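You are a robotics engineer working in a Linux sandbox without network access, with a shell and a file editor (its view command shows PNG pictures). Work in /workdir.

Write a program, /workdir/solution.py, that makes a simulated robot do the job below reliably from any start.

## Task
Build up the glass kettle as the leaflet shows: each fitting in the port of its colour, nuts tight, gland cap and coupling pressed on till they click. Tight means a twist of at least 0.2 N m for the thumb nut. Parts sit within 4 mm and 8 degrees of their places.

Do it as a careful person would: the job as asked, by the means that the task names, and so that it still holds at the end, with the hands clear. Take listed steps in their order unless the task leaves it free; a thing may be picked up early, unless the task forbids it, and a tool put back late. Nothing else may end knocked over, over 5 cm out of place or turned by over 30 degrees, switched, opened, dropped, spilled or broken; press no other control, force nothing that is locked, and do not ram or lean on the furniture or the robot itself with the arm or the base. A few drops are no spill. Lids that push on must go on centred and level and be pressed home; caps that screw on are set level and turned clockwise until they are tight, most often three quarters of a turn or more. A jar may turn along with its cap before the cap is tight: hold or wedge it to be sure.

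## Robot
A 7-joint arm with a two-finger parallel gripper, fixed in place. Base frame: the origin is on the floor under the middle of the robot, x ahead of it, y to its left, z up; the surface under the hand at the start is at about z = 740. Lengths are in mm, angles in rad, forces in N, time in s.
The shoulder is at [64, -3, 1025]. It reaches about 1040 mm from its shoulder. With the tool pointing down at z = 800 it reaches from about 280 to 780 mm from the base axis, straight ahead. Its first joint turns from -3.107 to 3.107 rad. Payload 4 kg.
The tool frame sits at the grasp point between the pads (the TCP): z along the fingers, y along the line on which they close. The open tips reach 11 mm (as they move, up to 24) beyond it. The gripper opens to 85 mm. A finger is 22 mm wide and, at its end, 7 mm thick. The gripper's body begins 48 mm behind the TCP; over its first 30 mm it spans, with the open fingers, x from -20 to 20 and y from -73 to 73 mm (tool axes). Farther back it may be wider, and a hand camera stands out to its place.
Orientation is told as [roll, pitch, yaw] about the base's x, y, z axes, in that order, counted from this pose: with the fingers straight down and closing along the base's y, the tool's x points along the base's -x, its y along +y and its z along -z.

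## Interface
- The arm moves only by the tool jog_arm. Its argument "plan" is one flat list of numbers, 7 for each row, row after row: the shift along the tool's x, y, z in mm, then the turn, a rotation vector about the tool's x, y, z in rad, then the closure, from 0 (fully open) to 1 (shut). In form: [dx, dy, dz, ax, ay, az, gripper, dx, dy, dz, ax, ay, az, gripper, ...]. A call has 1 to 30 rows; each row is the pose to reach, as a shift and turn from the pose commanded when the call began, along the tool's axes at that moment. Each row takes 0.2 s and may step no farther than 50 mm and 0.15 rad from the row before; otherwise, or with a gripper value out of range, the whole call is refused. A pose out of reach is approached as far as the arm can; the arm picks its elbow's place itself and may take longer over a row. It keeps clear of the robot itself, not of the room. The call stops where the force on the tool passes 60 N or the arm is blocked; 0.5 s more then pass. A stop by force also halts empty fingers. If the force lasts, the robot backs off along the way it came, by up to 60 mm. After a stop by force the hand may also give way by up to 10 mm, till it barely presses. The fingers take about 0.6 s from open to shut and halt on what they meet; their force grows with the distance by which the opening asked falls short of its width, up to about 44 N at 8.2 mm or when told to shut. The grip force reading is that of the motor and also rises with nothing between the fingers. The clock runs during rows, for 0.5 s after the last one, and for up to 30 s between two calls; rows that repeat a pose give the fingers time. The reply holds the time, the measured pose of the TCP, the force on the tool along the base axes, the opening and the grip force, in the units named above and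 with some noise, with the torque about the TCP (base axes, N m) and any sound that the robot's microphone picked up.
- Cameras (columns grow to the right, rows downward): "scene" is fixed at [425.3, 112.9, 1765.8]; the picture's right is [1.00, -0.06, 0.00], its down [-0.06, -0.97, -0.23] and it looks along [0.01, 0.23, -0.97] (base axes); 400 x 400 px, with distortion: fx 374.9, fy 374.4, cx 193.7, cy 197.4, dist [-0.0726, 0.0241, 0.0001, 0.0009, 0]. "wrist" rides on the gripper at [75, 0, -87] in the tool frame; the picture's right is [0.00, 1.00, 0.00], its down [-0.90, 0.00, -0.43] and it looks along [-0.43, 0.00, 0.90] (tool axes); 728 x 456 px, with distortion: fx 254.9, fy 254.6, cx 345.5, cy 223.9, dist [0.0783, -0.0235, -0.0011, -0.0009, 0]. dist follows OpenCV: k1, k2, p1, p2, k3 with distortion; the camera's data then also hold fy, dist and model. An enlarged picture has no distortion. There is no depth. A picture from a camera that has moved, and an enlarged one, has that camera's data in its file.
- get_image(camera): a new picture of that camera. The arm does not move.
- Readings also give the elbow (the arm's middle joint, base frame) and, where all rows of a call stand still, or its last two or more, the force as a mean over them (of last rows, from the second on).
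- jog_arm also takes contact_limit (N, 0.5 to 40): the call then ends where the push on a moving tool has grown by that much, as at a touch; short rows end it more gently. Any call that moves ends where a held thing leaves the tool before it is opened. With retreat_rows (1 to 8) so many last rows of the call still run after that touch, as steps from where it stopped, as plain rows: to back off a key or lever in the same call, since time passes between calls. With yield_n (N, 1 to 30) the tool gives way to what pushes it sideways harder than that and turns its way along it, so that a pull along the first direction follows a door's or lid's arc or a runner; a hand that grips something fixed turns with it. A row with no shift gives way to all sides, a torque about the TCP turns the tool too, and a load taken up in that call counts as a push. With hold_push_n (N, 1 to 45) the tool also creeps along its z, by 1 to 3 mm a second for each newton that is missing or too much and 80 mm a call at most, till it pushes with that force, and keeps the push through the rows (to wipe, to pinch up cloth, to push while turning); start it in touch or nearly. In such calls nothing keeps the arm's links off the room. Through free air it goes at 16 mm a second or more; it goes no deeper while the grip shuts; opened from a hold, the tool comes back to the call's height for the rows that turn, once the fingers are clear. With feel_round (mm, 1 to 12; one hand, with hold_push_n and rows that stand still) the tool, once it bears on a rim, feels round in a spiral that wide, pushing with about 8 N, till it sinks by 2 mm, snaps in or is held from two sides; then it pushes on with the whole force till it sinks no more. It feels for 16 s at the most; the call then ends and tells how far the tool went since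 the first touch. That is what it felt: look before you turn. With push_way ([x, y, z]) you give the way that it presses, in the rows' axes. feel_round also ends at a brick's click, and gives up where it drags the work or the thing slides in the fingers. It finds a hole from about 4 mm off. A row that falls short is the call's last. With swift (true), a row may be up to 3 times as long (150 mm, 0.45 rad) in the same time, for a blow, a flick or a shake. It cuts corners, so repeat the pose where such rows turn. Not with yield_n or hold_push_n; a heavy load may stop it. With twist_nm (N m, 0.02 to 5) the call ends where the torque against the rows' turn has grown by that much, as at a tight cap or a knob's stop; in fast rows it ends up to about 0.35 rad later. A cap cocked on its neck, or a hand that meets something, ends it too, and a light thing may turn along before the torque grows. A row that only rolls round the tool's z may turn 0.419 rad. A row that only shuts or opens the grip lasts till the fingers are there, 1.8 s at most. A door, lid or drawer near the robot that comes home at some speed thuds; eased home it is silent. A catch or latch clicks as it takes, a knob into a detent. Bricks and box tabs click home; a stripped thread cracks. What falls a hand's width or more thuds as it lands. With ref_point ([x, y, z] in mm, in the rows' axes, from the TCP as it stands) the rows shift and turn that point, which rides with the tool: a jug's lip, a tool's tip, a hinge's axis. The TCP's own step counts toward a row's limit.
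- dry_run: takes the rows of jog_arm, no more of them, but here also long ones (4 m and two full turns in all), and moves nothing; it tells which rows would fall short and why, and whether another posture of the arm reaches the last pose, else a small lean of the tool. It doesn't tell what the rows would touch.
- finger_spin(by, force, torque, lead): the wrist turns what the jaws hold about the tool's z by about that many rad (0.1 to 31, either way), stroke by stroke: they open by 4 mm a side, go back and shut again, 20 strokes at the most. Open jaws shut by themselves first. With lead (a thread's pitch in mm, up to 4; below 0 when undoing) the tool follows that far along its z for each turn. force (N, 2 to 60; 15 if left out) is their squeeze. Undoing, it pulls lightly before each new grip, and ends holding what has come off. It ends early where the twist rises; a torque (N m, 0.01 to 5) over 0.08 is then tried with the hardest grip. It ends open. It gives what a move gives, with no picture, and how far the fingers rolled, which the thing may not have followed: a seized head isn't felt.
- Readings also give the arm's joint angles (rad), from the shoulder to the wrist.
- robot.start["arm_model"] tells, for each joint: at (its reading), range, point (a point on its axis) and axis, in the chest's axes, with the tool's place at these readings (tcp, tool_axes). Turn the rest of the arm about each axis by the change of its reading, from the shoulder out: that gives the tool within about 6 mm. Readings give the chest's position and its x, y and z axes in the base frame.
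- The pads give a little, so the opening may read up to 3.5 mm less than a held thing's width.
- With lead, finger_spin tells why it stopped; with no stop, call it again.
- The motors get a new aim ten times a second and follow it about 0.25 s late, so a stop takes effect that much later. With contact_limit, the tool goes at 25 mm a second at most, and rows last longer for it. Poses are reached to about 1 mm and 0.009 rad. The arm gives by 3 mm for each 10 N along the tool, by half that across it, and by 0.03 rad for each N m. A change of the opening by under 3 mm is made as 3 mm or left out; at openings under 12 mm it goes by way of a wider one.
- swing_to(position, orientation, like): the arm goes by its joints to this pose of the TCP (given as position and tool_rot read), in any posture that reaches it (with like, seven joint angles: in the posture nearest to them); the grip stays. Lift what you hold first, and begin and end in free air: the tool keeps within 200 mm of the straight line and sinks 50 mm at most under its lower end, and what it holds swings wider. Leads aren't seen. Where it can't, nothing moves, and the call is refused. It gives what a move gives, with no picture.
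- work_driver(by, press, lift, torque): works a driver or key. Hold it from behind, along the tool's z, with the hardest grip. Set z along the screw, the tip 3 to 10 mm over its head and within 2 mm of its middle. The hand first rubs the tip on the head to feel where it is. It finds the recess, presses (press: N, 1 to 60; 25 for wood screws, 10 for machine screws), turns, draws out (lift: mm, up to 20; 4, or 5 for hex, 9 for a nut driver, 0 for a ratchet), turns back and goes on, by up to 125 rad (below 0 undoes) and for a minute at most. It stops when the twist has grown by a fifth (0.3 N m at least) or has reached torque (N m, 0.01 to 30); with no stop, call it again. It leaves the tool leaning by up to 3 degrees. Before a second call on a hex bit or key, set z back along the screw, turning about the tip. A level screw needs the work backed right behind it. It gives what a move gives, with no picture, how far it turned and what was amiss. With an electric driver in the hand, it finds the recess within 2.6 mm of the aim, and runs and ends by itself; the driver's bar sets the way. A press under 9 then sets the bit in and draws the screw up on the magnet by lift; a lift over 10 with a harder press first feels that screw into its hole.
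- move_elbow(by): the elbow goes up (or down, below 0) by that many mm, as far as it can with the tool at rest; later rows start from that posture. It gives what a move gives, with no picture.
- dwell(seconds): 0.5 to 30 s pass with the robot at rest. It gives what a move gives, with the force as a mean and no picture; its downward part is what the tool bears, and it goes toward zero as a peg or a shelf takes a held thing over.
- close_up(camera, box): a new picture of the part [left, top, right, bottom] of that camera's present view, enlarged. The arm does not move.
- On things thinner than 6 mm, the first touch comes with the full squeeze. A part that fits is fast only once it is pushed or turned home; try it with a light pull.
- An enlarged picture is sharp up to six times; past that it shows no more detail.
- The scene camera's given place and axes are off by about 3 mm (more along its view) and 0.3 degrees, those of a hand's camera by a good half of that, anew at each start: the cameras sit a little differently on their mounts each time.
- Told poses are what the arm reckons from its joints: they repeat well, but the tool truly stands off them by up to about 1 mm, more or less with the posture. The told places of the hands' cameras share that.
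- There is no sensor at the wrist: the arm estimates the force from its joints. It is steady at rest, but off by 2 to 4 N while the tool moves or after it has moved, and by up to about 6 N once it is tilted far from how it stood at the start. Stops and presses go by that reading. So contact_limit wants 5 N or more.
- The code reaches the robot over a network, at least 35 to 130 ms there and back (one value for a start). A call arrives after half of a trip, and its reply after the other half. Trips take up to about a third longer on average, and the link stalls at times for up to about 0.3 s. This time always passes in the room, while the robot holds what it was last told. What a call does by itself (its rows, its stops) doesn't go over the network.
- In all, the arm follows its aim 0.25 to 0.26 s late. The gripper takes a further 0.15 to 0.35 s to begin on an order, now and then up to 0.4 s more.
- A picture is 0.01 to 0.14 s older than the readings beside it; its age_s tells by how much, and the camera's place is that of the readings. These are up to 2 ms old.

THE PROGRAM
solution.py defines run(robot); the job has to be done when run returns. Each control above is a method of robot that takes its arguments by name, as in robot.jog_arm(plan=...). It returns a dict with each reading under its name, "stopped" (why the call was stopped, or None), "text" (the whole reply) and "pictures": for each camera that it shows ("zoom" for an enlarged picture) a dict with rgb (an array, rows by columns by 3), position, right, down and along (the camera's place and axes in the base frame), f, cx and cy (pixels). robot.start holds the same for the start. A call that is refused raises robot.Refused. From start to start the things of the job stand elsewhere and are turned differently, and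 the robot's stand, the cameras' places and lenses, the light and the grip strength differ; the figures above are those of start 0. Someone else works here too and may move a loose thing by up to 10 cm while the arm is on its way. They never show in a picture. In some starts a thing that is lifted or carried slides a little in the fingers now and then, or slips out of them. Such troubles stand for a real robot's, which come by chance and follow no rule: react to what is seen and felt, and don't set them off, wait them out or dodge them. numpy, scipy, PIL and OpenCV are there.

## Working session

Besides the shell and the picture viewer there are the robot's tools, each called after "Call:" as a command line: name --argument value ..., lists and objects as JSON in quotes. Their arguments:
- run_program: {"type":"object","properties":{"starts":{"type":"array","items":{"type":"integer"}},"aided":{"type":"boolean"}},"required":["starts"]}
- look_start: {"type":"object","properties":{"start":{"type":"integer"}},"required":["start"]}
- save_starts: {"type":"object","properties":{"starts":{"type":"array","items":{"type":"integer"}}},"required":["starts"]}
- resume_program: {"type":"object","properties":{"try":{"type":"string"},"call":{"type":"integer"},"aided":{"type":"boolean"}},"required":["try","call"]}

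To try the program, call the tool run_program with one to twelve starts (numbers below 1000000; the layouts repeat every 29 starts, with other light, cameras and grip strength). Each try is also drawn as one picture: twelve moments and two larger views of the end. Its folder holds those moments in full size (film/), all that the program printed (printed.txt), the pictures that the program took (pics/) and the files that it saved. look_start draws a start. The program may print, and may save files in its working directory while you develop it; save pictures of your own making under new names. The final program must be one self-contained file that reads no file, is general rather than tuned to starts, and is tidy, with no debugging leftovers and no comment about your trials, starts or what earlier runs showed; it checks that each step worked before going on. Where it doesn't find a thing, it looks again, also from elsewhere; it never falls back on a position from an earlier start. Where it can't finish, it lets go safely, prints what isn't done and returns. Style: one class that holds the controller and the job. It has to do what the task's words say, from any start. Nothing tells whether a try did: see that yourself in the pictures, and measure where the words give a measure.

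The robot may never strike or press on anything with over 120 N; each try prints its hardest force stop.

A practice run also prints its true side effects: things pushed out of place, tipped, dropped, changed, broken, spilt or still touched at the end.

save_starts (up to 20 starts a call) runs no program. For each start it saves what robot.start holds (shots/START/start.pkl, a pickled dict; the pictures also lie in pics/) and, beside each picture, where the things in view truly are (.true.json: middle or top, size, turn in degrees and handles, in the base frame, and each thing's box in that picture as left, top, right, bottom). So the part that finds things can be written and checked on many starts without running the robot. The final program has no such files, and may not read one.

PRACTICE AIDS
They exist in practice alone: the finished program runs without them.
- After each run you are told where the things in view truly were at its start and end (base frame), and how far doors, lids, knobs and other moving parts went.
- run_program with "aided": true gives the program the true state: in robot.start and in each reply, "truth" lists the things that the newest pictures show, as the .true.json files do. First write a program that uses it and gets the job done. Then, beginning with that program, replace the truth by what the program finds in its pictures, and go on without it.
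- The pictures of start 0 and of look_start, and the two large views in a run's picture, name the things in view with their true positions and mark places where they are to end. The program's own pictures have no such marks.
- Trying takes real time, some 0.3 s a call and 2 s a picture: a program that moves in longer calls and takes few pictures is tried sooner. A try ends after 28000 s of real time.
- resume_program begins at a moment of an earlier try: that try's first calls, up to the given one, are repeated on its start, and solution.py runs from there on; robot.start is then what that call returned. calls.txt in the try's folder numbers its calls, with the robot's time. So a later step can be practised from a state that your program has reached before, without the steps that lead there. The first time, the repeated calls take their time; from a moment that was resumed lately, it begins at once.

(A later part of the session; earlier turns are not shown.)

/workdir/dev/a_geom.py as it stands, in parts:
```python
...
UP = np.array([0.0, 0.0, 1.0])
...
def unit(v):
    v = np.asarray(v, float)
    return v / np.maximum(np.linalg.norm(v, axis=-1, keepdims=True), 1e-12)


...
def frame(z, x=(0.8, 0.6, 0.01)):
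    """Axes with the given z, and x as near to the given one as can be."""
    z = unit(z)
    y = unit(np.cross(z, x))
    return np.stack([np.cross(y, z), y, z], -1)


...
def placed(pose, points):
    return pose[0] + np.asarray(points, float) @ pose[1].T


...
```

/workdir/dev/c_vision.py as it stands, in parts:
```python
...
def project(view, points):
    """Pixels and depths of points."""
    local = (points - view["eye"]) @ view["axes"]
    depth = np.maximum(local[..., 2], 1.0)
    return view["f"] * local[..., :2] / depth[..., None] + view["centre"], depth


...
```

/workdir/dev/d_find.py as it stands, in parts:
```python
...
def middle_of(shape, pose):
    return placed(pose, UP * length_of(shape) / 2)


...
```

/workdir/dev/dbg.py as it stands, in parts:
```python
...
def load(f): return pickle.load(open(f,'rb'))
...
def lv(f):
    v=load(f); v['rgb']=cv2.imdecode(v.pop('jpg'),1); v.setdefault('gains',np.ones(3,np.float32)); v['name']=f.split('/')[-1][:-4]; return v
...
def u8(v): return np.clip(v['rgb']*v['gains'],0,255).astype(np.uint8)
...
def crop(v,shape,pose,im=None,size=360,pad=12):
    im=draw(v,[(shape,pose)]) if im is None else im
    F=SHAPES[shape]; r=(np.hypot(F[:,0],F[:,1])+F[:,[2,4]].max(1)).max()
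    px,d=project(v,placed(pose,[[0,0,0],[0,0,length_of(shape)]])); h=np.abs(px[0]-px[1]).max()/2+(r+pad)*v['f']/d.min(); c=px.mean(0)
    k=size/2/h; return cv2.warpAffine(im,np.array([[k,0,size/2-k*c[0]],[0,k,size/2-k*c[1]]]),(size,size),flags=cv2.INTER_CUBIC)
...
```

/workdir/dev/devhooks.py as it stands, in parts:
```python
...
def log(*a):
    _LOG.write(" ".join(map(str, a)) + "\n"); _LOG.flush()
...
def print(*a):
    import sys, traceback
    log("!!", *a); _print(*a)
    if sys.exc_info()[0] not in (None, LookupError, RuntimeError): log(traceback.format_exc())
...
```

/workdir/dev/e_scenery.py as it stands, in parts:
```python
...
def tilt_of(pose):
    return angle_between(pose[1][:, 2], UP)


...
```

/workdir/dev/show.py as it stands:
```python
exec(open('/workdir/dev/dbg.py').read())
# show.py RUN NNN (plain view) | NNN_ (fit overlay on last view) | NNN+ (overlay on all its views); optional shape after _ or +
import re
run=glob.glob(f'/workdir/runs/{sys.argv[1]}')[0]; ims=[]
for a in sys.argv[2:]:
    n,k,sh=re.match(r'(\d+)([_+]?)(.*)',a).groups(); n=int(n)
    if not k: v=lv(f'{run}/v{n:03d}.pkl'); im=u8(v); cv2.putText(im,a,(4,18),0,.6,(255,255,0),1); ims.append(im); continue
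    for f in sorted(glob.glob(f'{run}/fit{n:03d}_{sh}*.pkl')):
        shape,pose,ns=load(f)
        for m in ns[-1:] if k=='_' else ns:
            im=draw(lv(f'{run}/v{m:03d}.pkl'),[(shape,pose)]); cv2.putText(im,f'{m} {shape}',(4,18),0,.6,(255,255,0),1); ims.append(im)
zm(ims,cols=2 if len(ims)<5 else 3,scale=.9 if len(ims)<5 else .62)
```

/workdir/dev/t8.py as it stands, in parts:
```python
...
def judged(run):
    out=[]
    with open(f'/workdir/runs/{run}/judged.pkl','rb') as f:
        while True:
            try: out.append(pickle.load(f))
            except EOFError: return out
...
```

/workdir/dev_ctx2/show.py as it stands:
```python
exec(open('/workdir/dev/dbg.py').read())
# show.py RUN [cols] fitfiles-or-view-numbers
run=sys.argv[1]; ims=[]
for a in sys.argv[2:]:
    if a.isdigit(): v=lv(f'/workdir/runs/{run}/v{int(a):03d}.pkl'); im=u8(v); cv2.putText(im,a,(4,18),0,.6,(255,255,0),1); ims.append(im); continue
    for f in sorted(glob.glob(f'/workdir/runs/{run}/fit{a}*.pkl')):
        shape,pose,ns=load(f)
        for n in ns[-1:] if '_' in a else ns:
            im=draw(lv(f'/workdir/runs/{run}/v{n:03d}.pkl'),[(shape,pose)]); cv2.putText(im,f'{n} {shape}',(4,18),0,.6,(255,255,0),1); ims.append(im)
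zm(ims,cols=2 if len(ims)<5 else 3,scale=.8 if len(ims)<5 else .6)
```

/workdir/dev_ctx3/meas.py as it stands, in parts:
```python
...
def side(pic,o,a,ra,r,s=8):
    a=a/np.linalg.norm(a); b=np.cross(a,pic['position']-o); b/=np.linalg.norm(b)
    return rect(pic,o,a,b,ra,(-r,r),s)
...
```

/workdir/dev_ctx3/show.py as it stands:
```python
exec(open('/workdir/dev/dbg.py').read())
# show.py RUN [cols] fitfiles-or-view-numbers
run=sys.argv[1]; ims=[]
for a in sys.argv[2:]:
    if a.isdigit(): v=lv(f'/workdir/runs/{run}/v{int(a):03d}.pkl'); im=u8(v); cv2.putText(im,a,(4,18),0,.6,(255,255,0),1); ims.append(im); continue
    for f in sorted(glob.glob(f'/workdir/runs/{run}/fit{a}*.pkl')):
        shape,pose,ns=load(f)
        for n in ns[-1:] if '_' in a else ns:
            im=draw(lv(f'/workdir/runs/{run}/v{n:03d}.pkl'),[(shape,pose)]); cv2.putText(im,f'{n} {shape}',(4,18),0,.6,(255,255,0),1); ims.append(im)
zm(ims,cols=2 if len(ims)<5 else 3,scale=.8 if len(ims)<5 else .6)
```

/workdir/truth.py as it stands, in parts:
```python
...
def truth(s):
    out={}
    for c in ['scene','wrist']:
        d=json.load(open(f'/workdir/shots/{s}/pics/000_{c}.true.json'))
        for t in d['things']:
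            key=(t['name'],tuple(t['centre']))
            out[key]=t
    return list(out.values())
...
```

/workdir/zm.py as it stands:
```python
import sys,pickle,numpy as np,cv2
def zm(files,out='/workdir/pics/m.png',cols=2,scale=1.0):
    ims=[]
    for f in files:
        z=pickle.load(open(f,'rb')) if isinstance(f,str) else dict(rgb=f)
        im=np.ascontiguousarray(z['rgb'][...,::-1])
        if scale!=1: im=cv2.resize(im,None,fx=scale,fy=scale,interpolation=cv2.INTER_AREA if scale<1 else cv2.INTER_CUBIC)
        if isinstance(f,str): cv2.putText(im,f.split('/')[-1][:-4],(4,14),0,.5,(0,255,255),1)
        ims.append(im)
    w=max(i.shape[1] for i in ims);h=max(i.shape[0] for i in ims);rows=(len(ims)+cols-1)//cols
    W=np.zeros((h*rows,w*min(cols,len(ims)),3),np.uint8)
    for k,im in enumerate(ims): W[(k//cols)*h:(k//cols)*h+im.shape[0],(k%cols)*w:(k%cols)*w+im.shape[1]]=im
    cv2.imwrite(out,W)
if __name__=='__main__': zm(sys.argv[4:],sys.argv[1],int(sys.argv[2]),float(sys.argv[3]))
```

View /workdir/pics/m1.png

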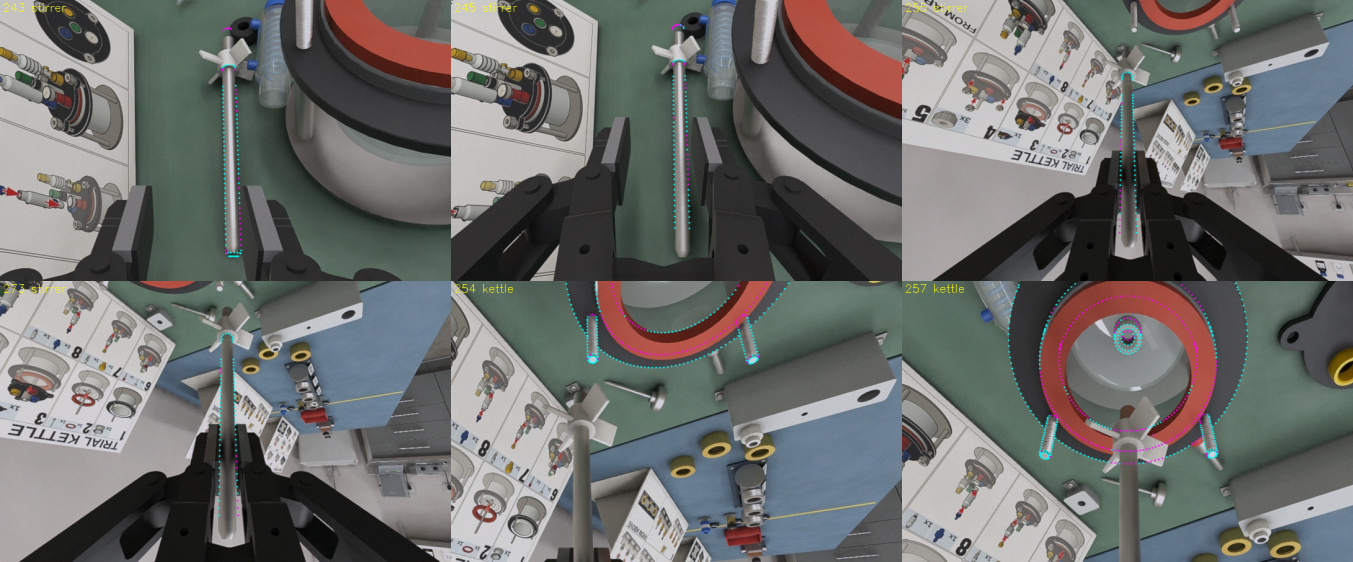

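View /workdir/pics/m.png

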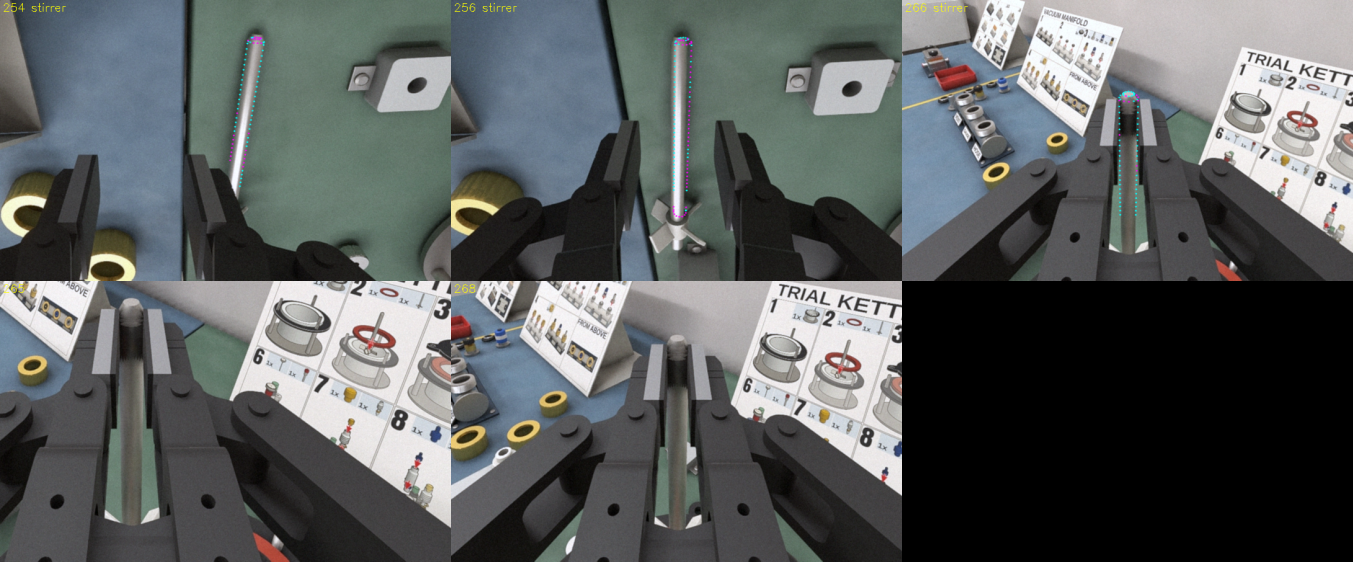

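```bash
cd /workdir && cat truth.py; python3 - <<'E'
import json,glob
f=glob.glob('/workdir/shots/2/pics/*wrist*.true.json')[0]
d=json.load(open(f))
for t in (d if isinstance(d,list) else d.get('things',d))[:30]: print(t)
E
W=190 ./L 024_start29 | sed -n '/== state .* cap/,/Trying again/p' | sed -E "s/\{'stops so far[^}]*\}//" | head -70
```

```text
import json,pickle,numpy as np
def truth(s):
    out={}
    for c in ['scene','wrist']:
        d=json.load(open(f'/workdir/shots/{s}/pics/000_{c}.true.json'))
        for t in d['things']:
            key=(t['name'],tuple(t['centre']))
            out[key]=t
    return list(out.values())
def bench(s):
    T=truth(s); g={t['name']:t for t in T}
    yaw=g['funnel stopper']['yaw']
    a=np.radians(yaw);R=np.array([[np.cos(a),-np.sin(a)],[np.sin(a),np.cos(a)]])
    o=np.mean([np.array(g[n]['centre'][:2])-R@p for n,p in [('funnel stopper',[256,-183]),('vacuum nozzle',[256,-63]),('stirrer gland',[-256,-41])]],0)
    return o,yaw,R,g['funnel stopper']['centre'][2]-39
{'name': 'paddle stirrer', 'centre': [670.0, 13.0, 762.0], 'size': [51.0, 51.0, 180.0], 'yaw': -153.0, 'tilt': 90, 'foot_top_z': [726.0, 798.0], 'box': [282, 252, 370, 299]}
{'name': 'seal ring', 'centre': [320.0, -231.0, 746.0], 'size': [120.0, 120.0, 12.0], 'yaw': -91.0, 'tilt': 0, 'foot_top_z': [740.0, 752.0], 'box': [64, -26, 176, 95]}
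{'name': 'head plate', 'centre': [338.0, 59.0, 762.0], 'size': [147.0, 144.0, 44.0], 'yaw': 94.0, 'tilt': 0, 'foot_top_z': [740.0, 784.0], 'box': [302, -12, 408, 122]}
{'name': 'stirrer gland', 'centre': [462.0, 181.0, 817.0], 'size': [26.0, 26.0, 46.0], 'yaw': -90.0, 'tilt': 0, 'foot_top_z': [794.0, 840.0], 'box': [435, 158, 460, 181]}
{'name': 'thermometer pocket', 'centre': [369.0, -85.0, 749.0], 'size': [24.0, 24.0, 84.0], 'yaw': -110.0, 'tilt': 84, 'foot_top_z': [732.0, 766.0], 'box': [238, 47, 262, 120]}
{'name': 'stem thermometer', 'centre': [461.0, 281.0, 785.0], 'size': [34.0, 34.0, 90.0], 'yaw': -102.0, 'tilt': 180, 'foot_top_z': [740.0, 830.0], 'box': [481, 144, 533, 171]}
{'name': 'dropping funnel', 'centre': [532.0, -231.0, 756.0], 'size': [34.0, 34.0, 129.0], 'yaw': 150.0, 'tilt': 82, 'foot_top_z': [724.0, 787.0], 'box': [134, 167, 201, 235]}
{'name': 'funnel stopper', 'centre': [320.0, -331.0, 779.0], 'size': [22.0, 22.0, 30.0], 'yaw': -90.0, 'tilt': 0, 'foot_top_z': [764.0, 794.0], 'box': [-11, 18, 25, 44]}
{'name': 'coil condenser', 'centre': [647.0, -184.0, 803.0], 'size': [32.0, 39.0, 126.0], 'yaw': -106.0, 'tilt': 0, 'foot_top_z': [740.0, 866.0], 'box': [171, 253, 224, 312]}
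{'name': 'vacuum nozzle', 'centre': [440.0, -331.0, 788.0], 'size': [22.0, 22.0, 49.0], 'yaw': -90.0, 'tilt': 0, 'foot_top_z': [764.0, 813.0], 'box': [30, 131, 71, 151]}
{'name': 'gland cap', 'centre': [570.0, 175.0, 747.0], 'size': [26.0, 26.0, 14.0], 'yaw': -100.0, 'tilt': 0, 'foot_top_z': [740.0, 754.0], 'box': [408, 212, 425, 229]}
{'name': 'stirrer coupling', 'centre': [458.0, -215.0, 751.0], 'size': [22.0, 22.0, 22.0], 'yaw': -20.0, 'tilt': 0, 'foot_top_z': [740.0, 762.0], 'box': [156, 144, 181, 162]}
{'name': 'thumb nut', 'centre': [475.0, 62.0, 748.0], 'size': [26.0, 26.0, 17.0], 'yaw': -121.0, 'tilt': 0, 'foot_top_z': [740.0, 757.0], 'box': [345, 158, 361, 176]}
{'name': 'thumb nut', 'centre': [634.0, -213.0, 748.0], 'size': [26.0, 26.0, 17.0], 'yaw': -104.0, 'tilt': 0, 'foot_top_z': [740.0, 757.0], 'box': [190, 245, 209, 260]}
{'name': 'thumb nut', 'centre': [680.0, -10.0, 748.0], 'size': [26.0, 26.0, 17.0], 'yaw': -138.0, 'tilt': 0, 'foot_top_z': [740.0, 757.0], 'box': [306, 266, 320, 281]}
{'name': 'glass kettle', 'centre': [503.0, -75.0, 810.0], 'size': [166.0, 166.0, 140.0], 'yaw': -90.0, 'tilt': 0, 'foot_top_z': [740.0, 880.0], 'box': [167, 126, 320, 269]}
== state 705 cap
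PLAN coupling cost 0.80 on [ 0.    0.   27.26] lean 0 pickz -1.00 open 44 rel 44 short 0 cpu 0.8
  #706 t1103 j 1  p [442.9,408.5,1010.4] [-0.002,-0.001,-2.325] f [0.7,-0.1,1.4] tz 0.12 w 43.5 0.0 q3 -0.0  
  #707 t1106 swing 0  p [532.9,298.2,976.8] [-0.002,-0.003,2.737] f [0.9,-0.2,1.5] tz 0.07 w 43.5 0.0 q3 0.0  
  #708 t1108 j 4  p [532.8,297.4,871.1] [0.0,0.004,2.738] f [0.9,1.8,1.4] tz 0.14 w 43.5 0.2 q3 0.0  
  #710 t1109 j 5  p [561.0,362.9,831.8] [0.004,0.0,2.739] f [1.0,1.8,1.8] tz 0.07 w 43.5 0.0 q3 0.0  
MEASURE 711 coupling d [0.47 0.03 0.04] tilt 0.0 rel [115.21  50.29  -0.38] tiltabs 0.0 support 0.77 like 0.94
JUDGE coupling [709,711] [561. 362. 751.] tilt 0 merit 1.76
  #712 t1111 j 1  p [560.3,361.6,806.8] [0.004,-0.002,2.739] f [1.9,0.4,1.5] tz 0.08 w 43.5 0.0 q3 0.0  
  #713 t1112 j 7 {'contact_limit': 7.0} p [560.7,362.7,774.4] [-0.006,-0.002,2.739] f [1.2,0.1,1.8] tz 0.1 w 43.5 0.0 q3 0.0  
  #714 t1114 j 4 {'contact_limit': 7.0} p [561.6,362.6,767.1] [0.002,0.0,2.738] f [0.9,0.9,2.8] tz 0.13 w 43.5 0.1 q3 0.0  
  #715 t1115 j 1  p [561.6,362.7,767.1] [0.002,0.0,2.738] f [1.2,0.8,3.1] tz 0.13 w 22.1 43.1 q3 0.0  
  #716 t1117 j 5  p [561.1,362.5,808.2] [0.002,0.0,2.738] f [1.6,1.4,0.4] tz -0.02 w 22.1 42.6 q3 0.0  
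  #717 t1118 j 4  p [560.5,362.5,982.6] [0.002,0.0,2.738] f [0.4,0.2,1.1] tz 0.04 w 22.1 42.6 q3 0.0  
  #718 t1121 swing 0  p [393.5,459.1,1041.5] [0.0,0.003,-2.365] f [0.3,0.6,1.4] tz 0.08 w 22.1 43.4 q3 -0.0  
  #719 t1122 j 2  p [393.4,458.5,1040.8] [0.003,-0.006,-2.356] f [1.3,0.0,1.0] tz 0.13 w 22.1 42.7 q3 -0.0  
HELD 721 coupling [0.05 0.23 0.04] [-0.01 -0.   -0.  ] support 0.47 cpu 0.0
  #722 t1124 j 5  p [443.0,409.7,1001.7] [-0.003,0.003,-2.363] f [0.6,1.8,1.6] tz 0.01 w 22.1 43.1 q3 0.0  
MEASURE 723 shaft d [-0.07  0.08  0.  ] tilt 0.0 rel [ -1.33  -0.74 190.99] tiltabs 0.5 support 0.68 like 0.40
  #724 t1125 j 1  p [443.0,410.1,985.6] [-0.003,0.002,-2.354] f [1.2,0.5,1.8] tz 0.09 w 22.1 43.1 q3 0.0  
  #725 t1126 j 4 {'contact_limit': 7.0} p [442.4,409.1,975.9] [-0.004,0.002,-2.363] f [1.7,0.8,1.0] tz 0.09 w 22.1 42.6 q3 0.0  
  #726 t1128 j 4 {'contact_limit': 7.0} p [443.8,409.8,969.3] [0.0,-0.005,-2.363] f [0.4,0.2,3.8] tz -0.02 w 22.1 42.4 q3 0.0  
  #727 t1128 j 2 {'contact_limit': 7.0} p [442.6,410.2,968.5] [0.005,0.005,-2.358] f [0.1,-0.6,7.7] tz -0.06 w 22.1 42.7 q3 0.0  
  #728 t1130 j 3 {'contact_limit': 7.0} p [443.1,409.9,968.7] [0.0,0.007,-2.358] f [1.7,1.0,3.8] tz 0.0 w 22.1 43.3 q3 0.0 stopped in row 3: TOUCH 
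INSERT coupling True [ 0.35  0.37 10.09]
  #729 t1131 j 1  p [442.5,409.9,966.7] [0.002,-0.002,-2.358] f [0.8,0.8,2.2] tz 0.01 w 43.5 0.0 q3 0.0  
  #730 t1132 j 4  p [442.1,409.6,1002.6] [0.002,0.0,-2.358] f [0.5,0.0,-0.1] tz 0.02 w 43.5 0.1 q3 0.0  
  #731 t1134 j 4  p [443.3,409.3,1026.9] [-0.002,-0.005,-2.325] f [0.1,-0.3,1.3] tz -0.01 w 0.0 38.7 q3 -0.0  
  #732 t1136 j 6 {'contact_limit': 7.0} p [443.2,409.6,1013.0] [0.002,0.005,-2.325] f [0.8,1.5,1.2] tz 0.06 w 0.0 39.0 q3 -0.0  
  #733 t1137 j 5 {'contact_limit': 7.0} p [442.5,409.2,992.5] [-0.002,-0.005,-2.325] f [1.0,0.6,1.0] tz 0.1 w 0.0 39.2 q3 -0.0  
  #734 t1139 j 6 {'contact_limit': 7.0} p [442.7,409.5,978.9] [0.003,0.005,-2.316] f [1.3,1.0,1.7] tz 0.04 w 0.0 39.2 q3 -0.0  
  #735 t1140 j 5 {'hold_push_n': 15.0} p [443.8,410.0,969.9] [0.004,0.012,-2.316] f [0.2,1.9,11.4] tz -0.01 w 0.0 44.1 q3 -0.0  
  #736 t1142 j 5 {'hold_push_n': 25.0} p [444.2,410.5,969.8] [0.005,0.021,-2.316] f [-2.3,-2.4,25.1] tz -0.03 w 0.0 44.0 q3 -0.0  
  #737 t1144 j 5 {'hold_push_n': 35.0} p [444.1,410.5,969.8] [0.007,0.024,-2.316] f [-4.4,-4.9,35.1] tz -0.05 w 0.0 43.4 q3 -0.0  
  #738 t1145 j 5 {'hold_push_n': 45.0} p [444.1,410.4,969.7] [0.007,0.03,-2.316] f [-6.3,-7.0,45.0] tz -0.05 w 0.0 44.0 q3 -0.0  
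  #739 t1146 j 3 {'contact_limit': 20.0} p [444.1,410.4,969.7] [0.007,0.03,-2.316] f [-6.7,-7.5,47.9] tz -0.03 w 0.0 43.8 q3 -0.0  
  #740 t1148 j 6  p [444.4,410.5,991.6] [0.002,0.005,-2.316] f [-0.1,0.9,0.3] tz 0.02 w 0.0 39.1 q3 -0.0  
PRESS coupling False
  #741 t1150 j 6  p [391.9,457.4,1078.2] [0.002,-0.002,-2.328] f [0.6,0.3,0.7] tz 0.06 w 0.0 39.1 q3 -0.0  
  #743 t1151 j 5  p [442.9,409.4,1037.6] [-0.004,0.002,-2.319] f [1.4,0.4,1.2] tz 0.0 w 0.0 39.1 q3 -0.0  
MEASURE 744 coupling d [ -1.57   2.58 -13.32] tilt 0.0 rel [ -4.26  -0.04 177.67] tiltabs 0.0 support 0.24 like 0.00
CHECK coupling None
!! Trying again: the coupling doesn't sit in its place.
```

```bash
cd /workdir && W=190 ./L 024_start30 | sed -n '/== state 314/,/Trying again/p' | head -30;  W=190 ./L 024_start30 | sed -n '/#42[5-9]/p'; ./S 024_start29 'state .* nut 2' 'state .* nut 3'; python3 dev/show.py 024_start30 320+ 387+
```

```text
== state 314 nut 1
PLAN nut 2 cost 1.45 on [-6.8   1.82 28.35] lean 30 pickz -0.87 open 47 rel 47 short 0 cpu 0.2
  #315 t417 j 1  p [705.8,-120.9,996.7] [-0.003,0.0,2.964] f [0.1,-0.6,0.9] tz 0.22 w 48.0 0.0 q3 -0.0  
  #316 t423 swing 0  p [727.0,-311.5,908.7] [-0.004,-0.525,0.383] f [1.8,-0.4,1.9] tz 0.19 w 48.0 0.1 q3 0.0  
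  #317 t424 j 2  p [727.0,-310.4,872.7] [0.005,-0.524,0.381] f [2.5,-1.4,1.9] tz 0.29 w 48.0 0.1 q3 0.0  
  #319 t426 j 5  p [793.2,-285.1,835.8] [-0.003,-0.511,0.386] f [0.7,0.3,6.1] tz 0.16 w 48.0 0.0 q3 0.1  
MEASURE 320 nut 2 d [ 1.63  0.73 -1.32] tilt 0.0 rel [157.87 146.26  -1.19] tiltabs 0.0 support 0.70 like 0.85
JUDGE nut 2 [318,320] [ 800. -282.  748.] tilt 0 merit 1.55
  #321 t427 j 1  p [793.3,-287.0,830.9] [-0.016,-0.469,0.373] f [0.4,0.1,28.2] tz 0.28 w 48.0 0.0 q3 0.1  
  #322 t428 j 12 {'contact_limit': 7.0} p [796.6,-283.5,829.7] [-0.025,-0.454,0.384] f [2.2,0.3,2.5] tz 0.11 w 48.0 0.1 q3 0.1 stopped in row 3: TOUCH 
!! Trying again: the fingers can't get round the nut 2.
  #425 t575 j 1  p [793.9,-285.0,811.4] [0.002,-0.525,0.379] f [1.4,-0.4,4.9] tz 0.06 w 48.0 0.1 q3 0.0  
  #426 t577 j 7 {'contact_limit': 7.0} p [791.1,-284.0,773.5] [-0.003,-0.523,0.382] f [0.9,0.1,2.3] tz 0.08 w 48.0 0.0 q3 0.0  
  #427 t578 j 3 {'contact_limit': 7.0} p [792.7,-284.9,767.8] [-0.004,-0.522,0.382] f [1.7,-0.9,1.6] tz 0.09 w 48.0 0.0 q3 0.0  
  #428 t580 j 1  p [792.8,-285.0,768.3] [-0.003,-0.524,0.382] f [1.6,-1.0,1.5] tz 0.11 w 26.0 49.7 q3 0.0  
  #429 t582 j 5  p [792.5,-285.3,808.6] [-0.005,-0.522,0.383] f [0.8,-0.5,0.8] tz 0.21 w 26.0 49.2 q3 0.0  
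== state 353 nut 2
PLAN nut 3 cost 0.73 on [ 0. 0. 26.07] lean 0 pickz -1.00 open 47 rel 47 short 0 cpu 0.5
MEASURE 359 nut 3 d [ 0.55 0.26 -0.78] tilt 0.0 rel [160.75 -27.33 -0.29] tiltabs 0.0 support 0.92 like 0.96
JUDGE nut 3 [357,359] [538. 275. 748.] tilt 0 merit 1.89
!! Trying again: the nut 3 needs another grip.
PLAN nut 3 cost 0.77 on [ 0. 0. 26.07] lean 0 pickz -1.00 open 47 rel 47 short 0 cpu 0.4
MEASURE 365 nut 3 d [-0.03 0.1 -0.21] tilt 0.0 rel [160.66 -27.28 -0.5 ] tiltabs 0.0 support 0.92 like 0.95
JUDGE nut 3 [363,365] [538. 276. 748.] tilt 0 merit 1.89
!! Trying again: the nut 3 needs another grip.
PLAN nut 3 cost 0.99 on [ 0. 0. 28.57] lean 0 pickz -1.00 open 47 rel 47 short 0 cpu 0.3
MEASURE 373 nut 3 d [-0. -0.44 0.56] tilt 0.0 rel [160.97 -27.59 0.06] tiltabs 0.0 support 0.88 like 0.93
JUDGE nut 3 [371,373] [538. 275. 748.] tilt 0 merit 1.82
HELD 381 nut 3 [0.17 0.08 0.13] [-0. 0.01 -0. ] support 0.70 cpu 0.1
MEASURE 383 stud d [-1.35 0.36 -0.01] tilt 0.0 rel [ 61.15 -36.71 121.99] tiltabs 0.0 support 0.83 like 0.57
INSERT nut 3 True [-1.29 0.02 7.36]
MEASURE 396 nut 3 d [-1.6 0.32 0.14] tilt 0.0 rel [ 61. -36.91 129.64] tiltabs 0.0 support 0.88 like 0.74
CHECK nut 3 0.14
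== state 396 nut 3
```

View /workdir/pics/m.png

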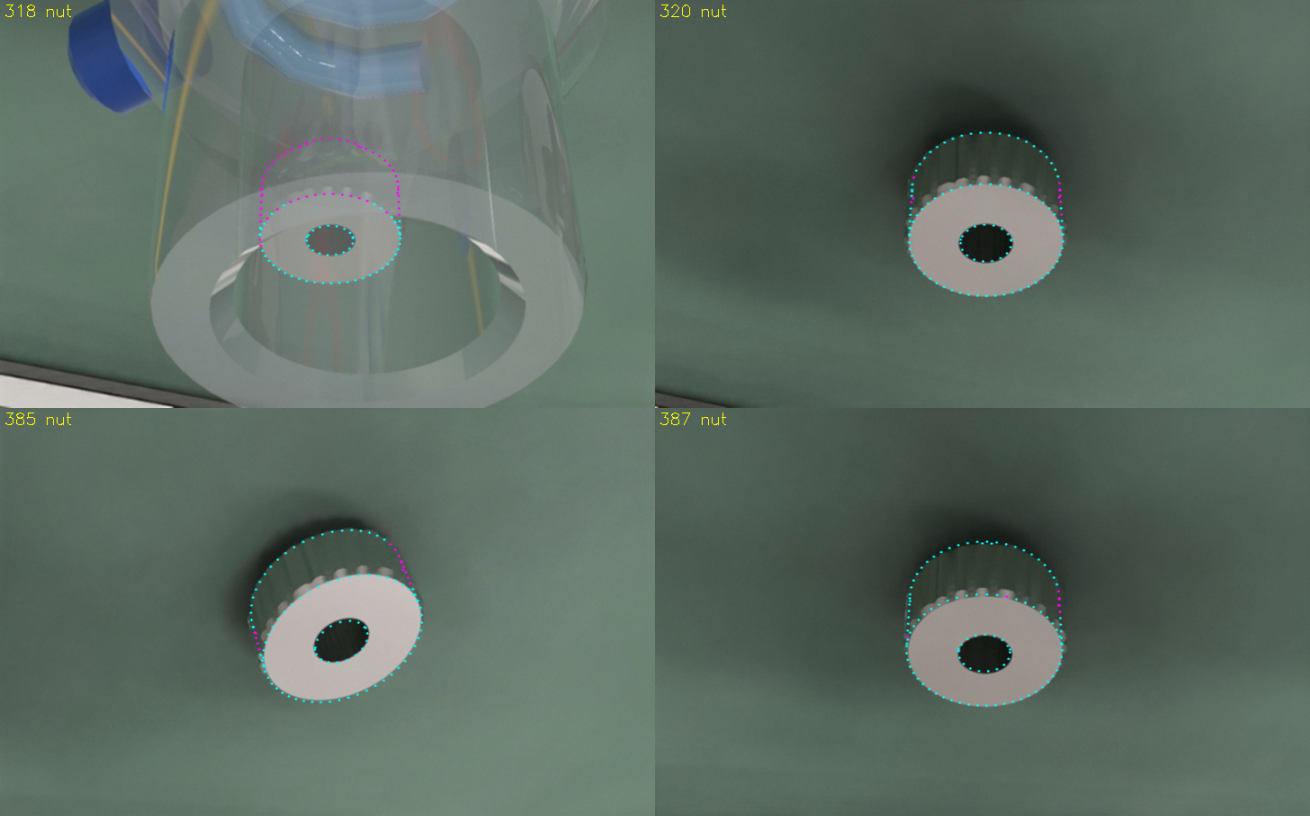

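```bash
cd /workdir && python3 dev/show.py 024_start29 721_ 723+ 742 744; ls runs/024_start29/film | head -30; grep -n heard runs/024_start29/log.txt | cut -c1-60,200-400; cat runs/024_start29/printed.txt | tail -30 | cut -c1-400
```

```text
00_0s.png
01_53s.png
02_132s.png
03_210s.png
04_314s.png
05_451s.png
06_690s.png
07_947s.png
08_1166s.png
09_1370s.png
10_1698s.png
11_1974s.png
870:  #700 t1096 r1861 jog_a 5 {'hold_push_n': 25.0} p [442.
Trying again: the nut 3 needs another grip.
Trying again: the nut 3 needs another grip.
Trying again: the coupling doesn't sit in its place.
Trying again: the coupling isn't where it was.
Trying again: the fingers missed the coupling.
Trying again: the fingers can't get round the coupling.
Trying again: there is no way to take the coupling.
Trying again: the coupling isn't to be found.
Trying again: the coupling isn't where it was.
Trying again: the coupling isn't to be found.
Stopped: the coupling can't be fitted. Not fitted: coupling, pocket, thermometer, funnel, stopper, condenser, nozzle.
```

View /workdir/pics/m.png

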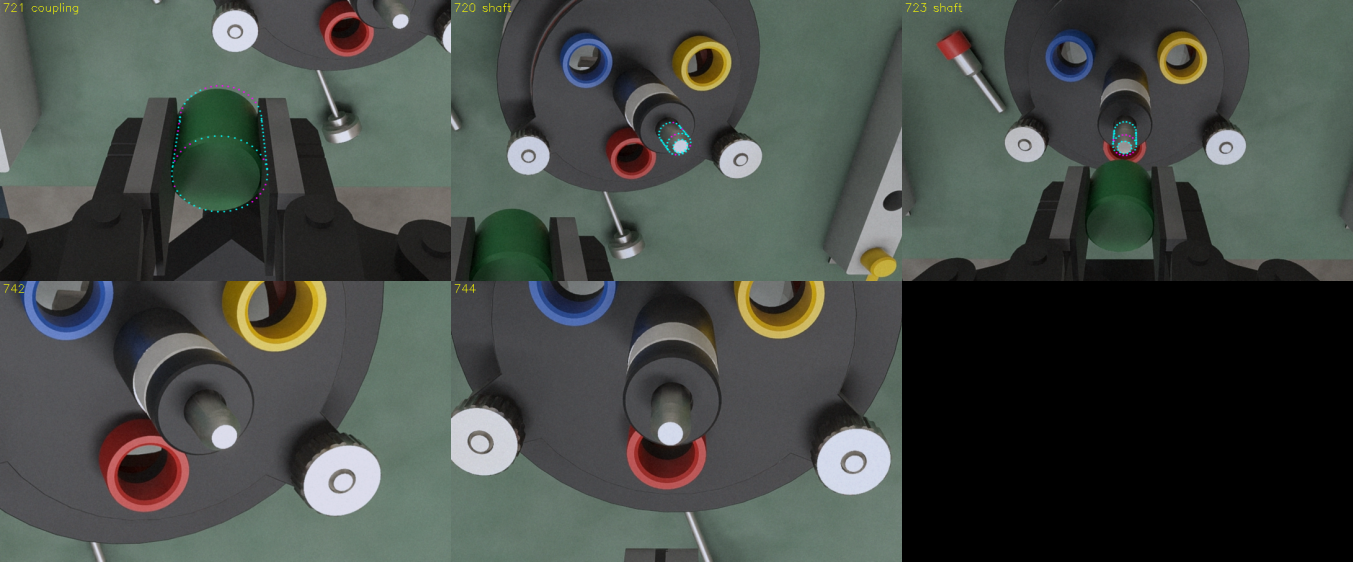

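```bash
cd /workdir
cp -r dev dev_ctx4
cat > dev/t13.py <<'E'
exec(open('/workdir/dev/dbg.py').read())
ims=[]
for s in (29,30,31,33,37,42):
    run=f'/workdir/runs/024_start{s}'
    J=[]
    with open(run+'/judged.pkl','rb') as f:
        while True:
            try: J.append(pickle.load(f))
            except EOFError: break
    T={t['name']:t for t in truth(s%29)}
    for nm,key in (('stirrer','paddle stirrer'),('thermometer','stem thermometer')):
        if key not in T: continue
        c=[j for j in J if j[0]==nm and np.linalg.norm(middle_of(nm,j[3][1])-T[key]['centre'])<15]
        if not c: print(s,nm,'none'); continue
        j=c[0]; print(s,nm,middle_of(nm,j[3][1]),T[key]['centre'],np.degrees(tilt_of(j[3][1])),T[key]['tilt'],j[3][0])
        if nm=='stirrer':
          for n in j[2][:2]:
            v=lv(f'{run}/v{n:03d}.pkl'); ims.append(crop(v,nm,j[3][1],u8(v),size=440,pad=-10))
zm(ims,cols=4,scale=1)
E
python3 dev/t13.py
```

```text
29 stirrer [552.275 561.605 756.144] [551.0, 563.0, 755.0] 97.96357489504626 96 1.1906284034649721
29 thermometer [351.728 291.787 751.679] [352.0, 291.0, 750.0] 80.38952213585905 79 1.2454334957776776
30 stirrer [653.95    5.934 760.294] [655.0, 7.0, 755.0] 99.06884773941783 96 0.9428915964576494
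30 thermometer [553.139 135.45  789.07 ] [550.0, 131.0, 789.0] 6.0936650655441085 0 1.0756760914554
31 stirrer [669.744  12.597 767.117] [670.0, 13.0, 762.0] 93.82325276624537 90 0.9870822518850754
31 thermometer [460.757 281.093 784.161] [461.0, 281.0, 785.0] 179.4133287740702 180 1.34412075466554
33 stirrer [646.462 379.933 760.461] [647.0, 381.0, 755.0] 100.8405068274474 96 1.1794909020512614
33 thermometer [494.305 492.155 752.307] [494.0, 493.0, 750.0] 81.71209208197102 79 1.2861958439299646
37 stirrer [ 539.143 -337.071  757.526] [539.0, -339.0, 755.0] 96.58690739637696 96 1.1635787511838684
37 thermometer none
42 stirrer [474.551 463.396 768.097] [475.0, 463.0, 763.0] 94.53400931451736 92 1.1257085373884144
42 thermometer [436.349 547.483 750.079] [435.0, 547.0, 750.0] 80.37918344486313 79 1.1997123896254984
```

View /workdir/pics/m.png

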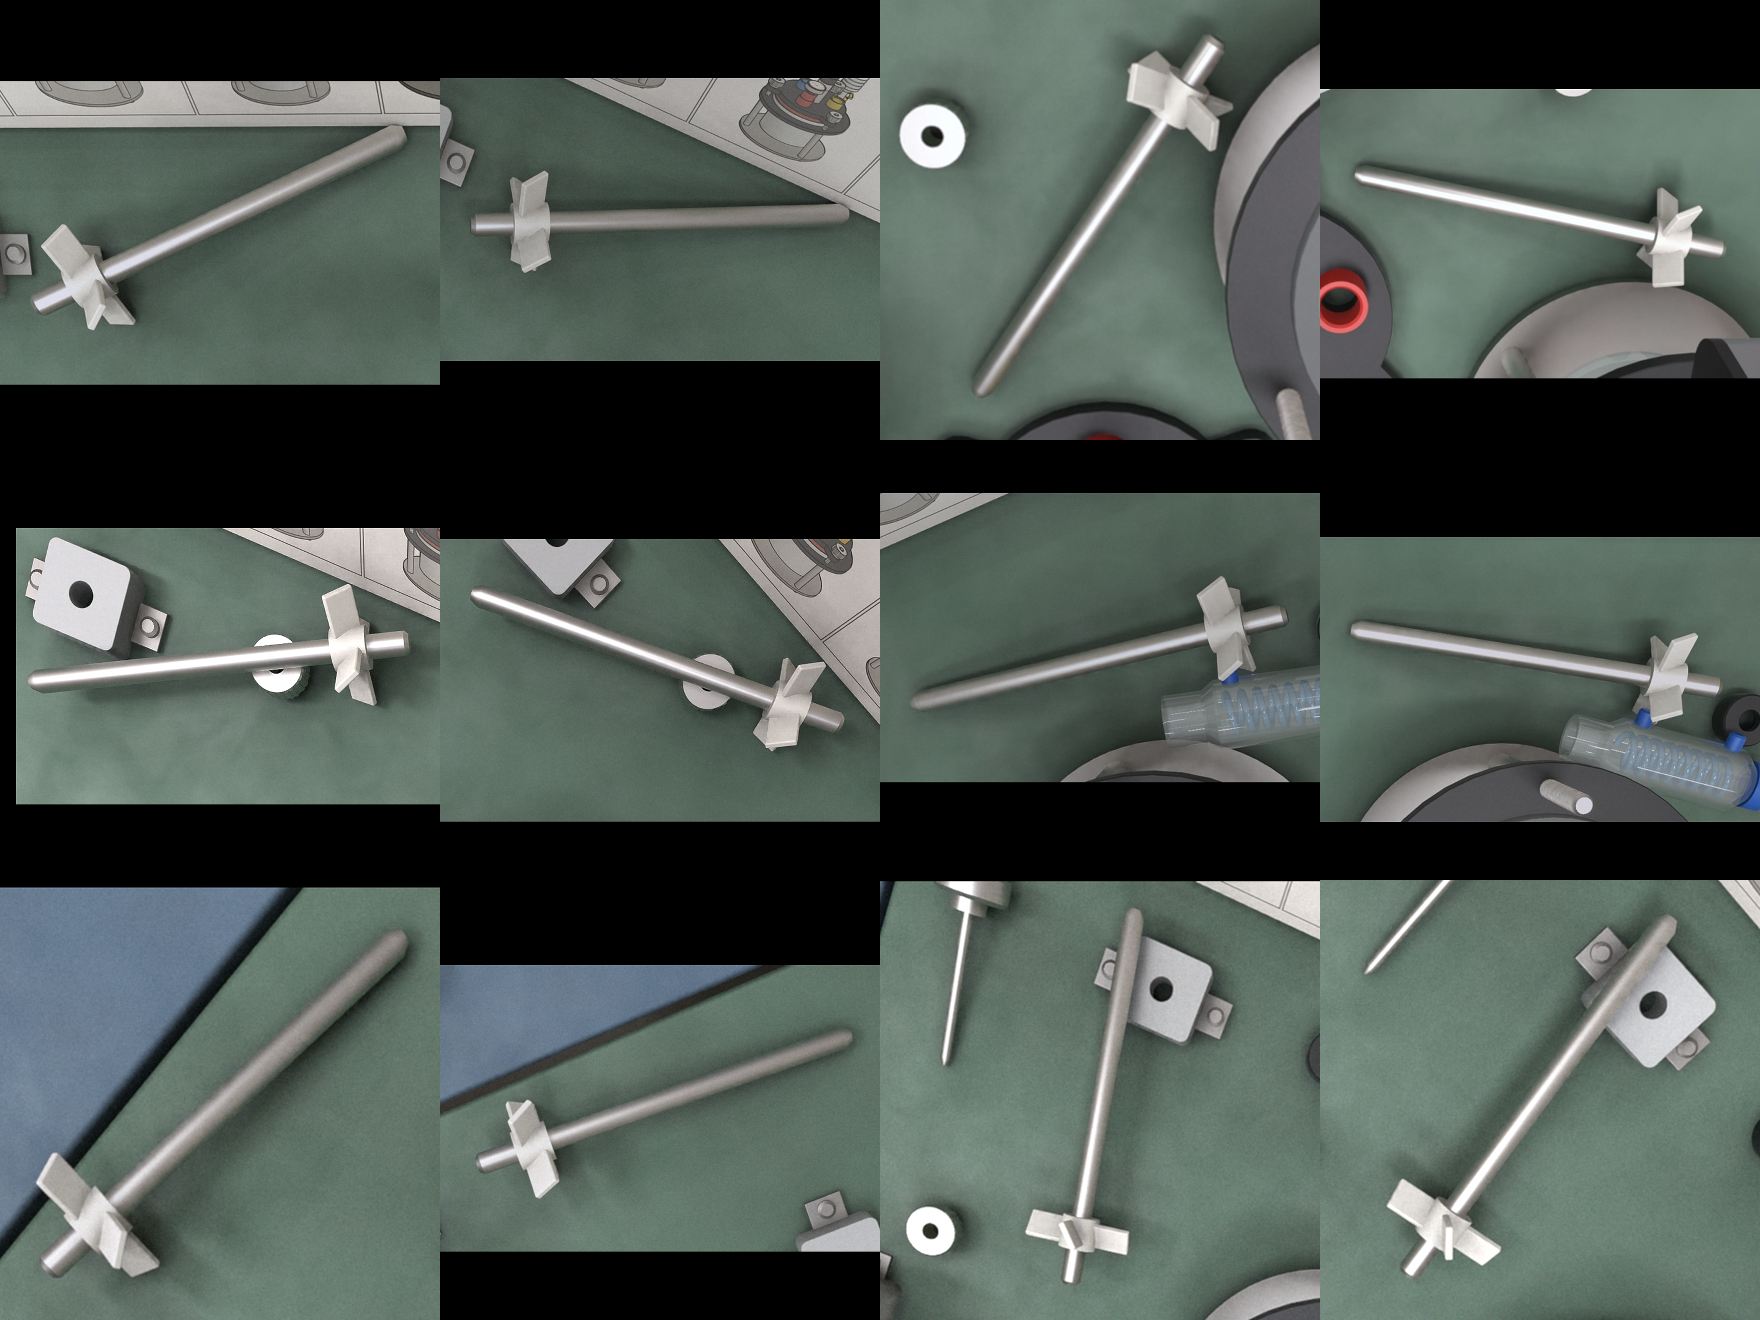

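```bash
cd /workdir && cat > dev/t14.py <<'E'
exec(open('/workdir/dev/dbg.py').read())
ims=[]
def judged(run):
    J=[]
    with open(run+'/judged.pkl','rb') as f:
        while True:
            try: J.append(pickle.load(f))
            except EOFError: return J
for s in (29,30,31,33,37,42):
    run=f'/workdir/runs/024_start{s}'
    J=judged(run); T={t['name']:t for t in truth(s%29)}['paddle stirrer']
    j=[j for j in J if j[0]=='stirrer' and np.linalg.norm(middle_of('stirrer',j[3][1])-T['centre'])<15][0]
    ax=j[3][1][1][:,2]; ax=unit(ax*[1,1,0])*np.sin(np.radians(T['tilt']))+UP*np.cos(np.radians(T['tilt']))
    pose=(np.array(T['centre'])-90*ax,frame(ax))
    for n in j[2][:2]:
        v=lv(f'{run}/v{n:03d}.pkl')
        h=np.arange(-8,190,.2); x=np.arange(-13,13,.2)
        c=placed(pose,h[:,None]*UP); side=unit(np.cross(ax,c-v['eye']))
        P=c[None]+x[:,None,None]*side[None]
        px=np.float32(project(v,P)[0]); im=cv2.remap(u8(v),px,None,cv2.INTER_CUBIC)
        L=np.log(cv2.GaussianBlur(im.astype(np.float32),(0,0),1.5)+3); ch=(L[...,0]-L[...,1])+.6*(L[...,2]-L[...,1])
        g=np.clip(128+ch*350,0,255).astype(np.uint8)
        both=np.hstack([im,np.dstack([g]*3)]); 
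        for y in (40,90): both[y,::6]=(255,0,0)
        for k in (0,18,36,180): both[::4,int((k+8)*5)]=(255,255,0)
        ims.append(both)
cv2.imwrite('pics/m.png',np.vstack(ims)[...,::-1])
E
python3 dev/t14.py
```

```text
(no output)
```

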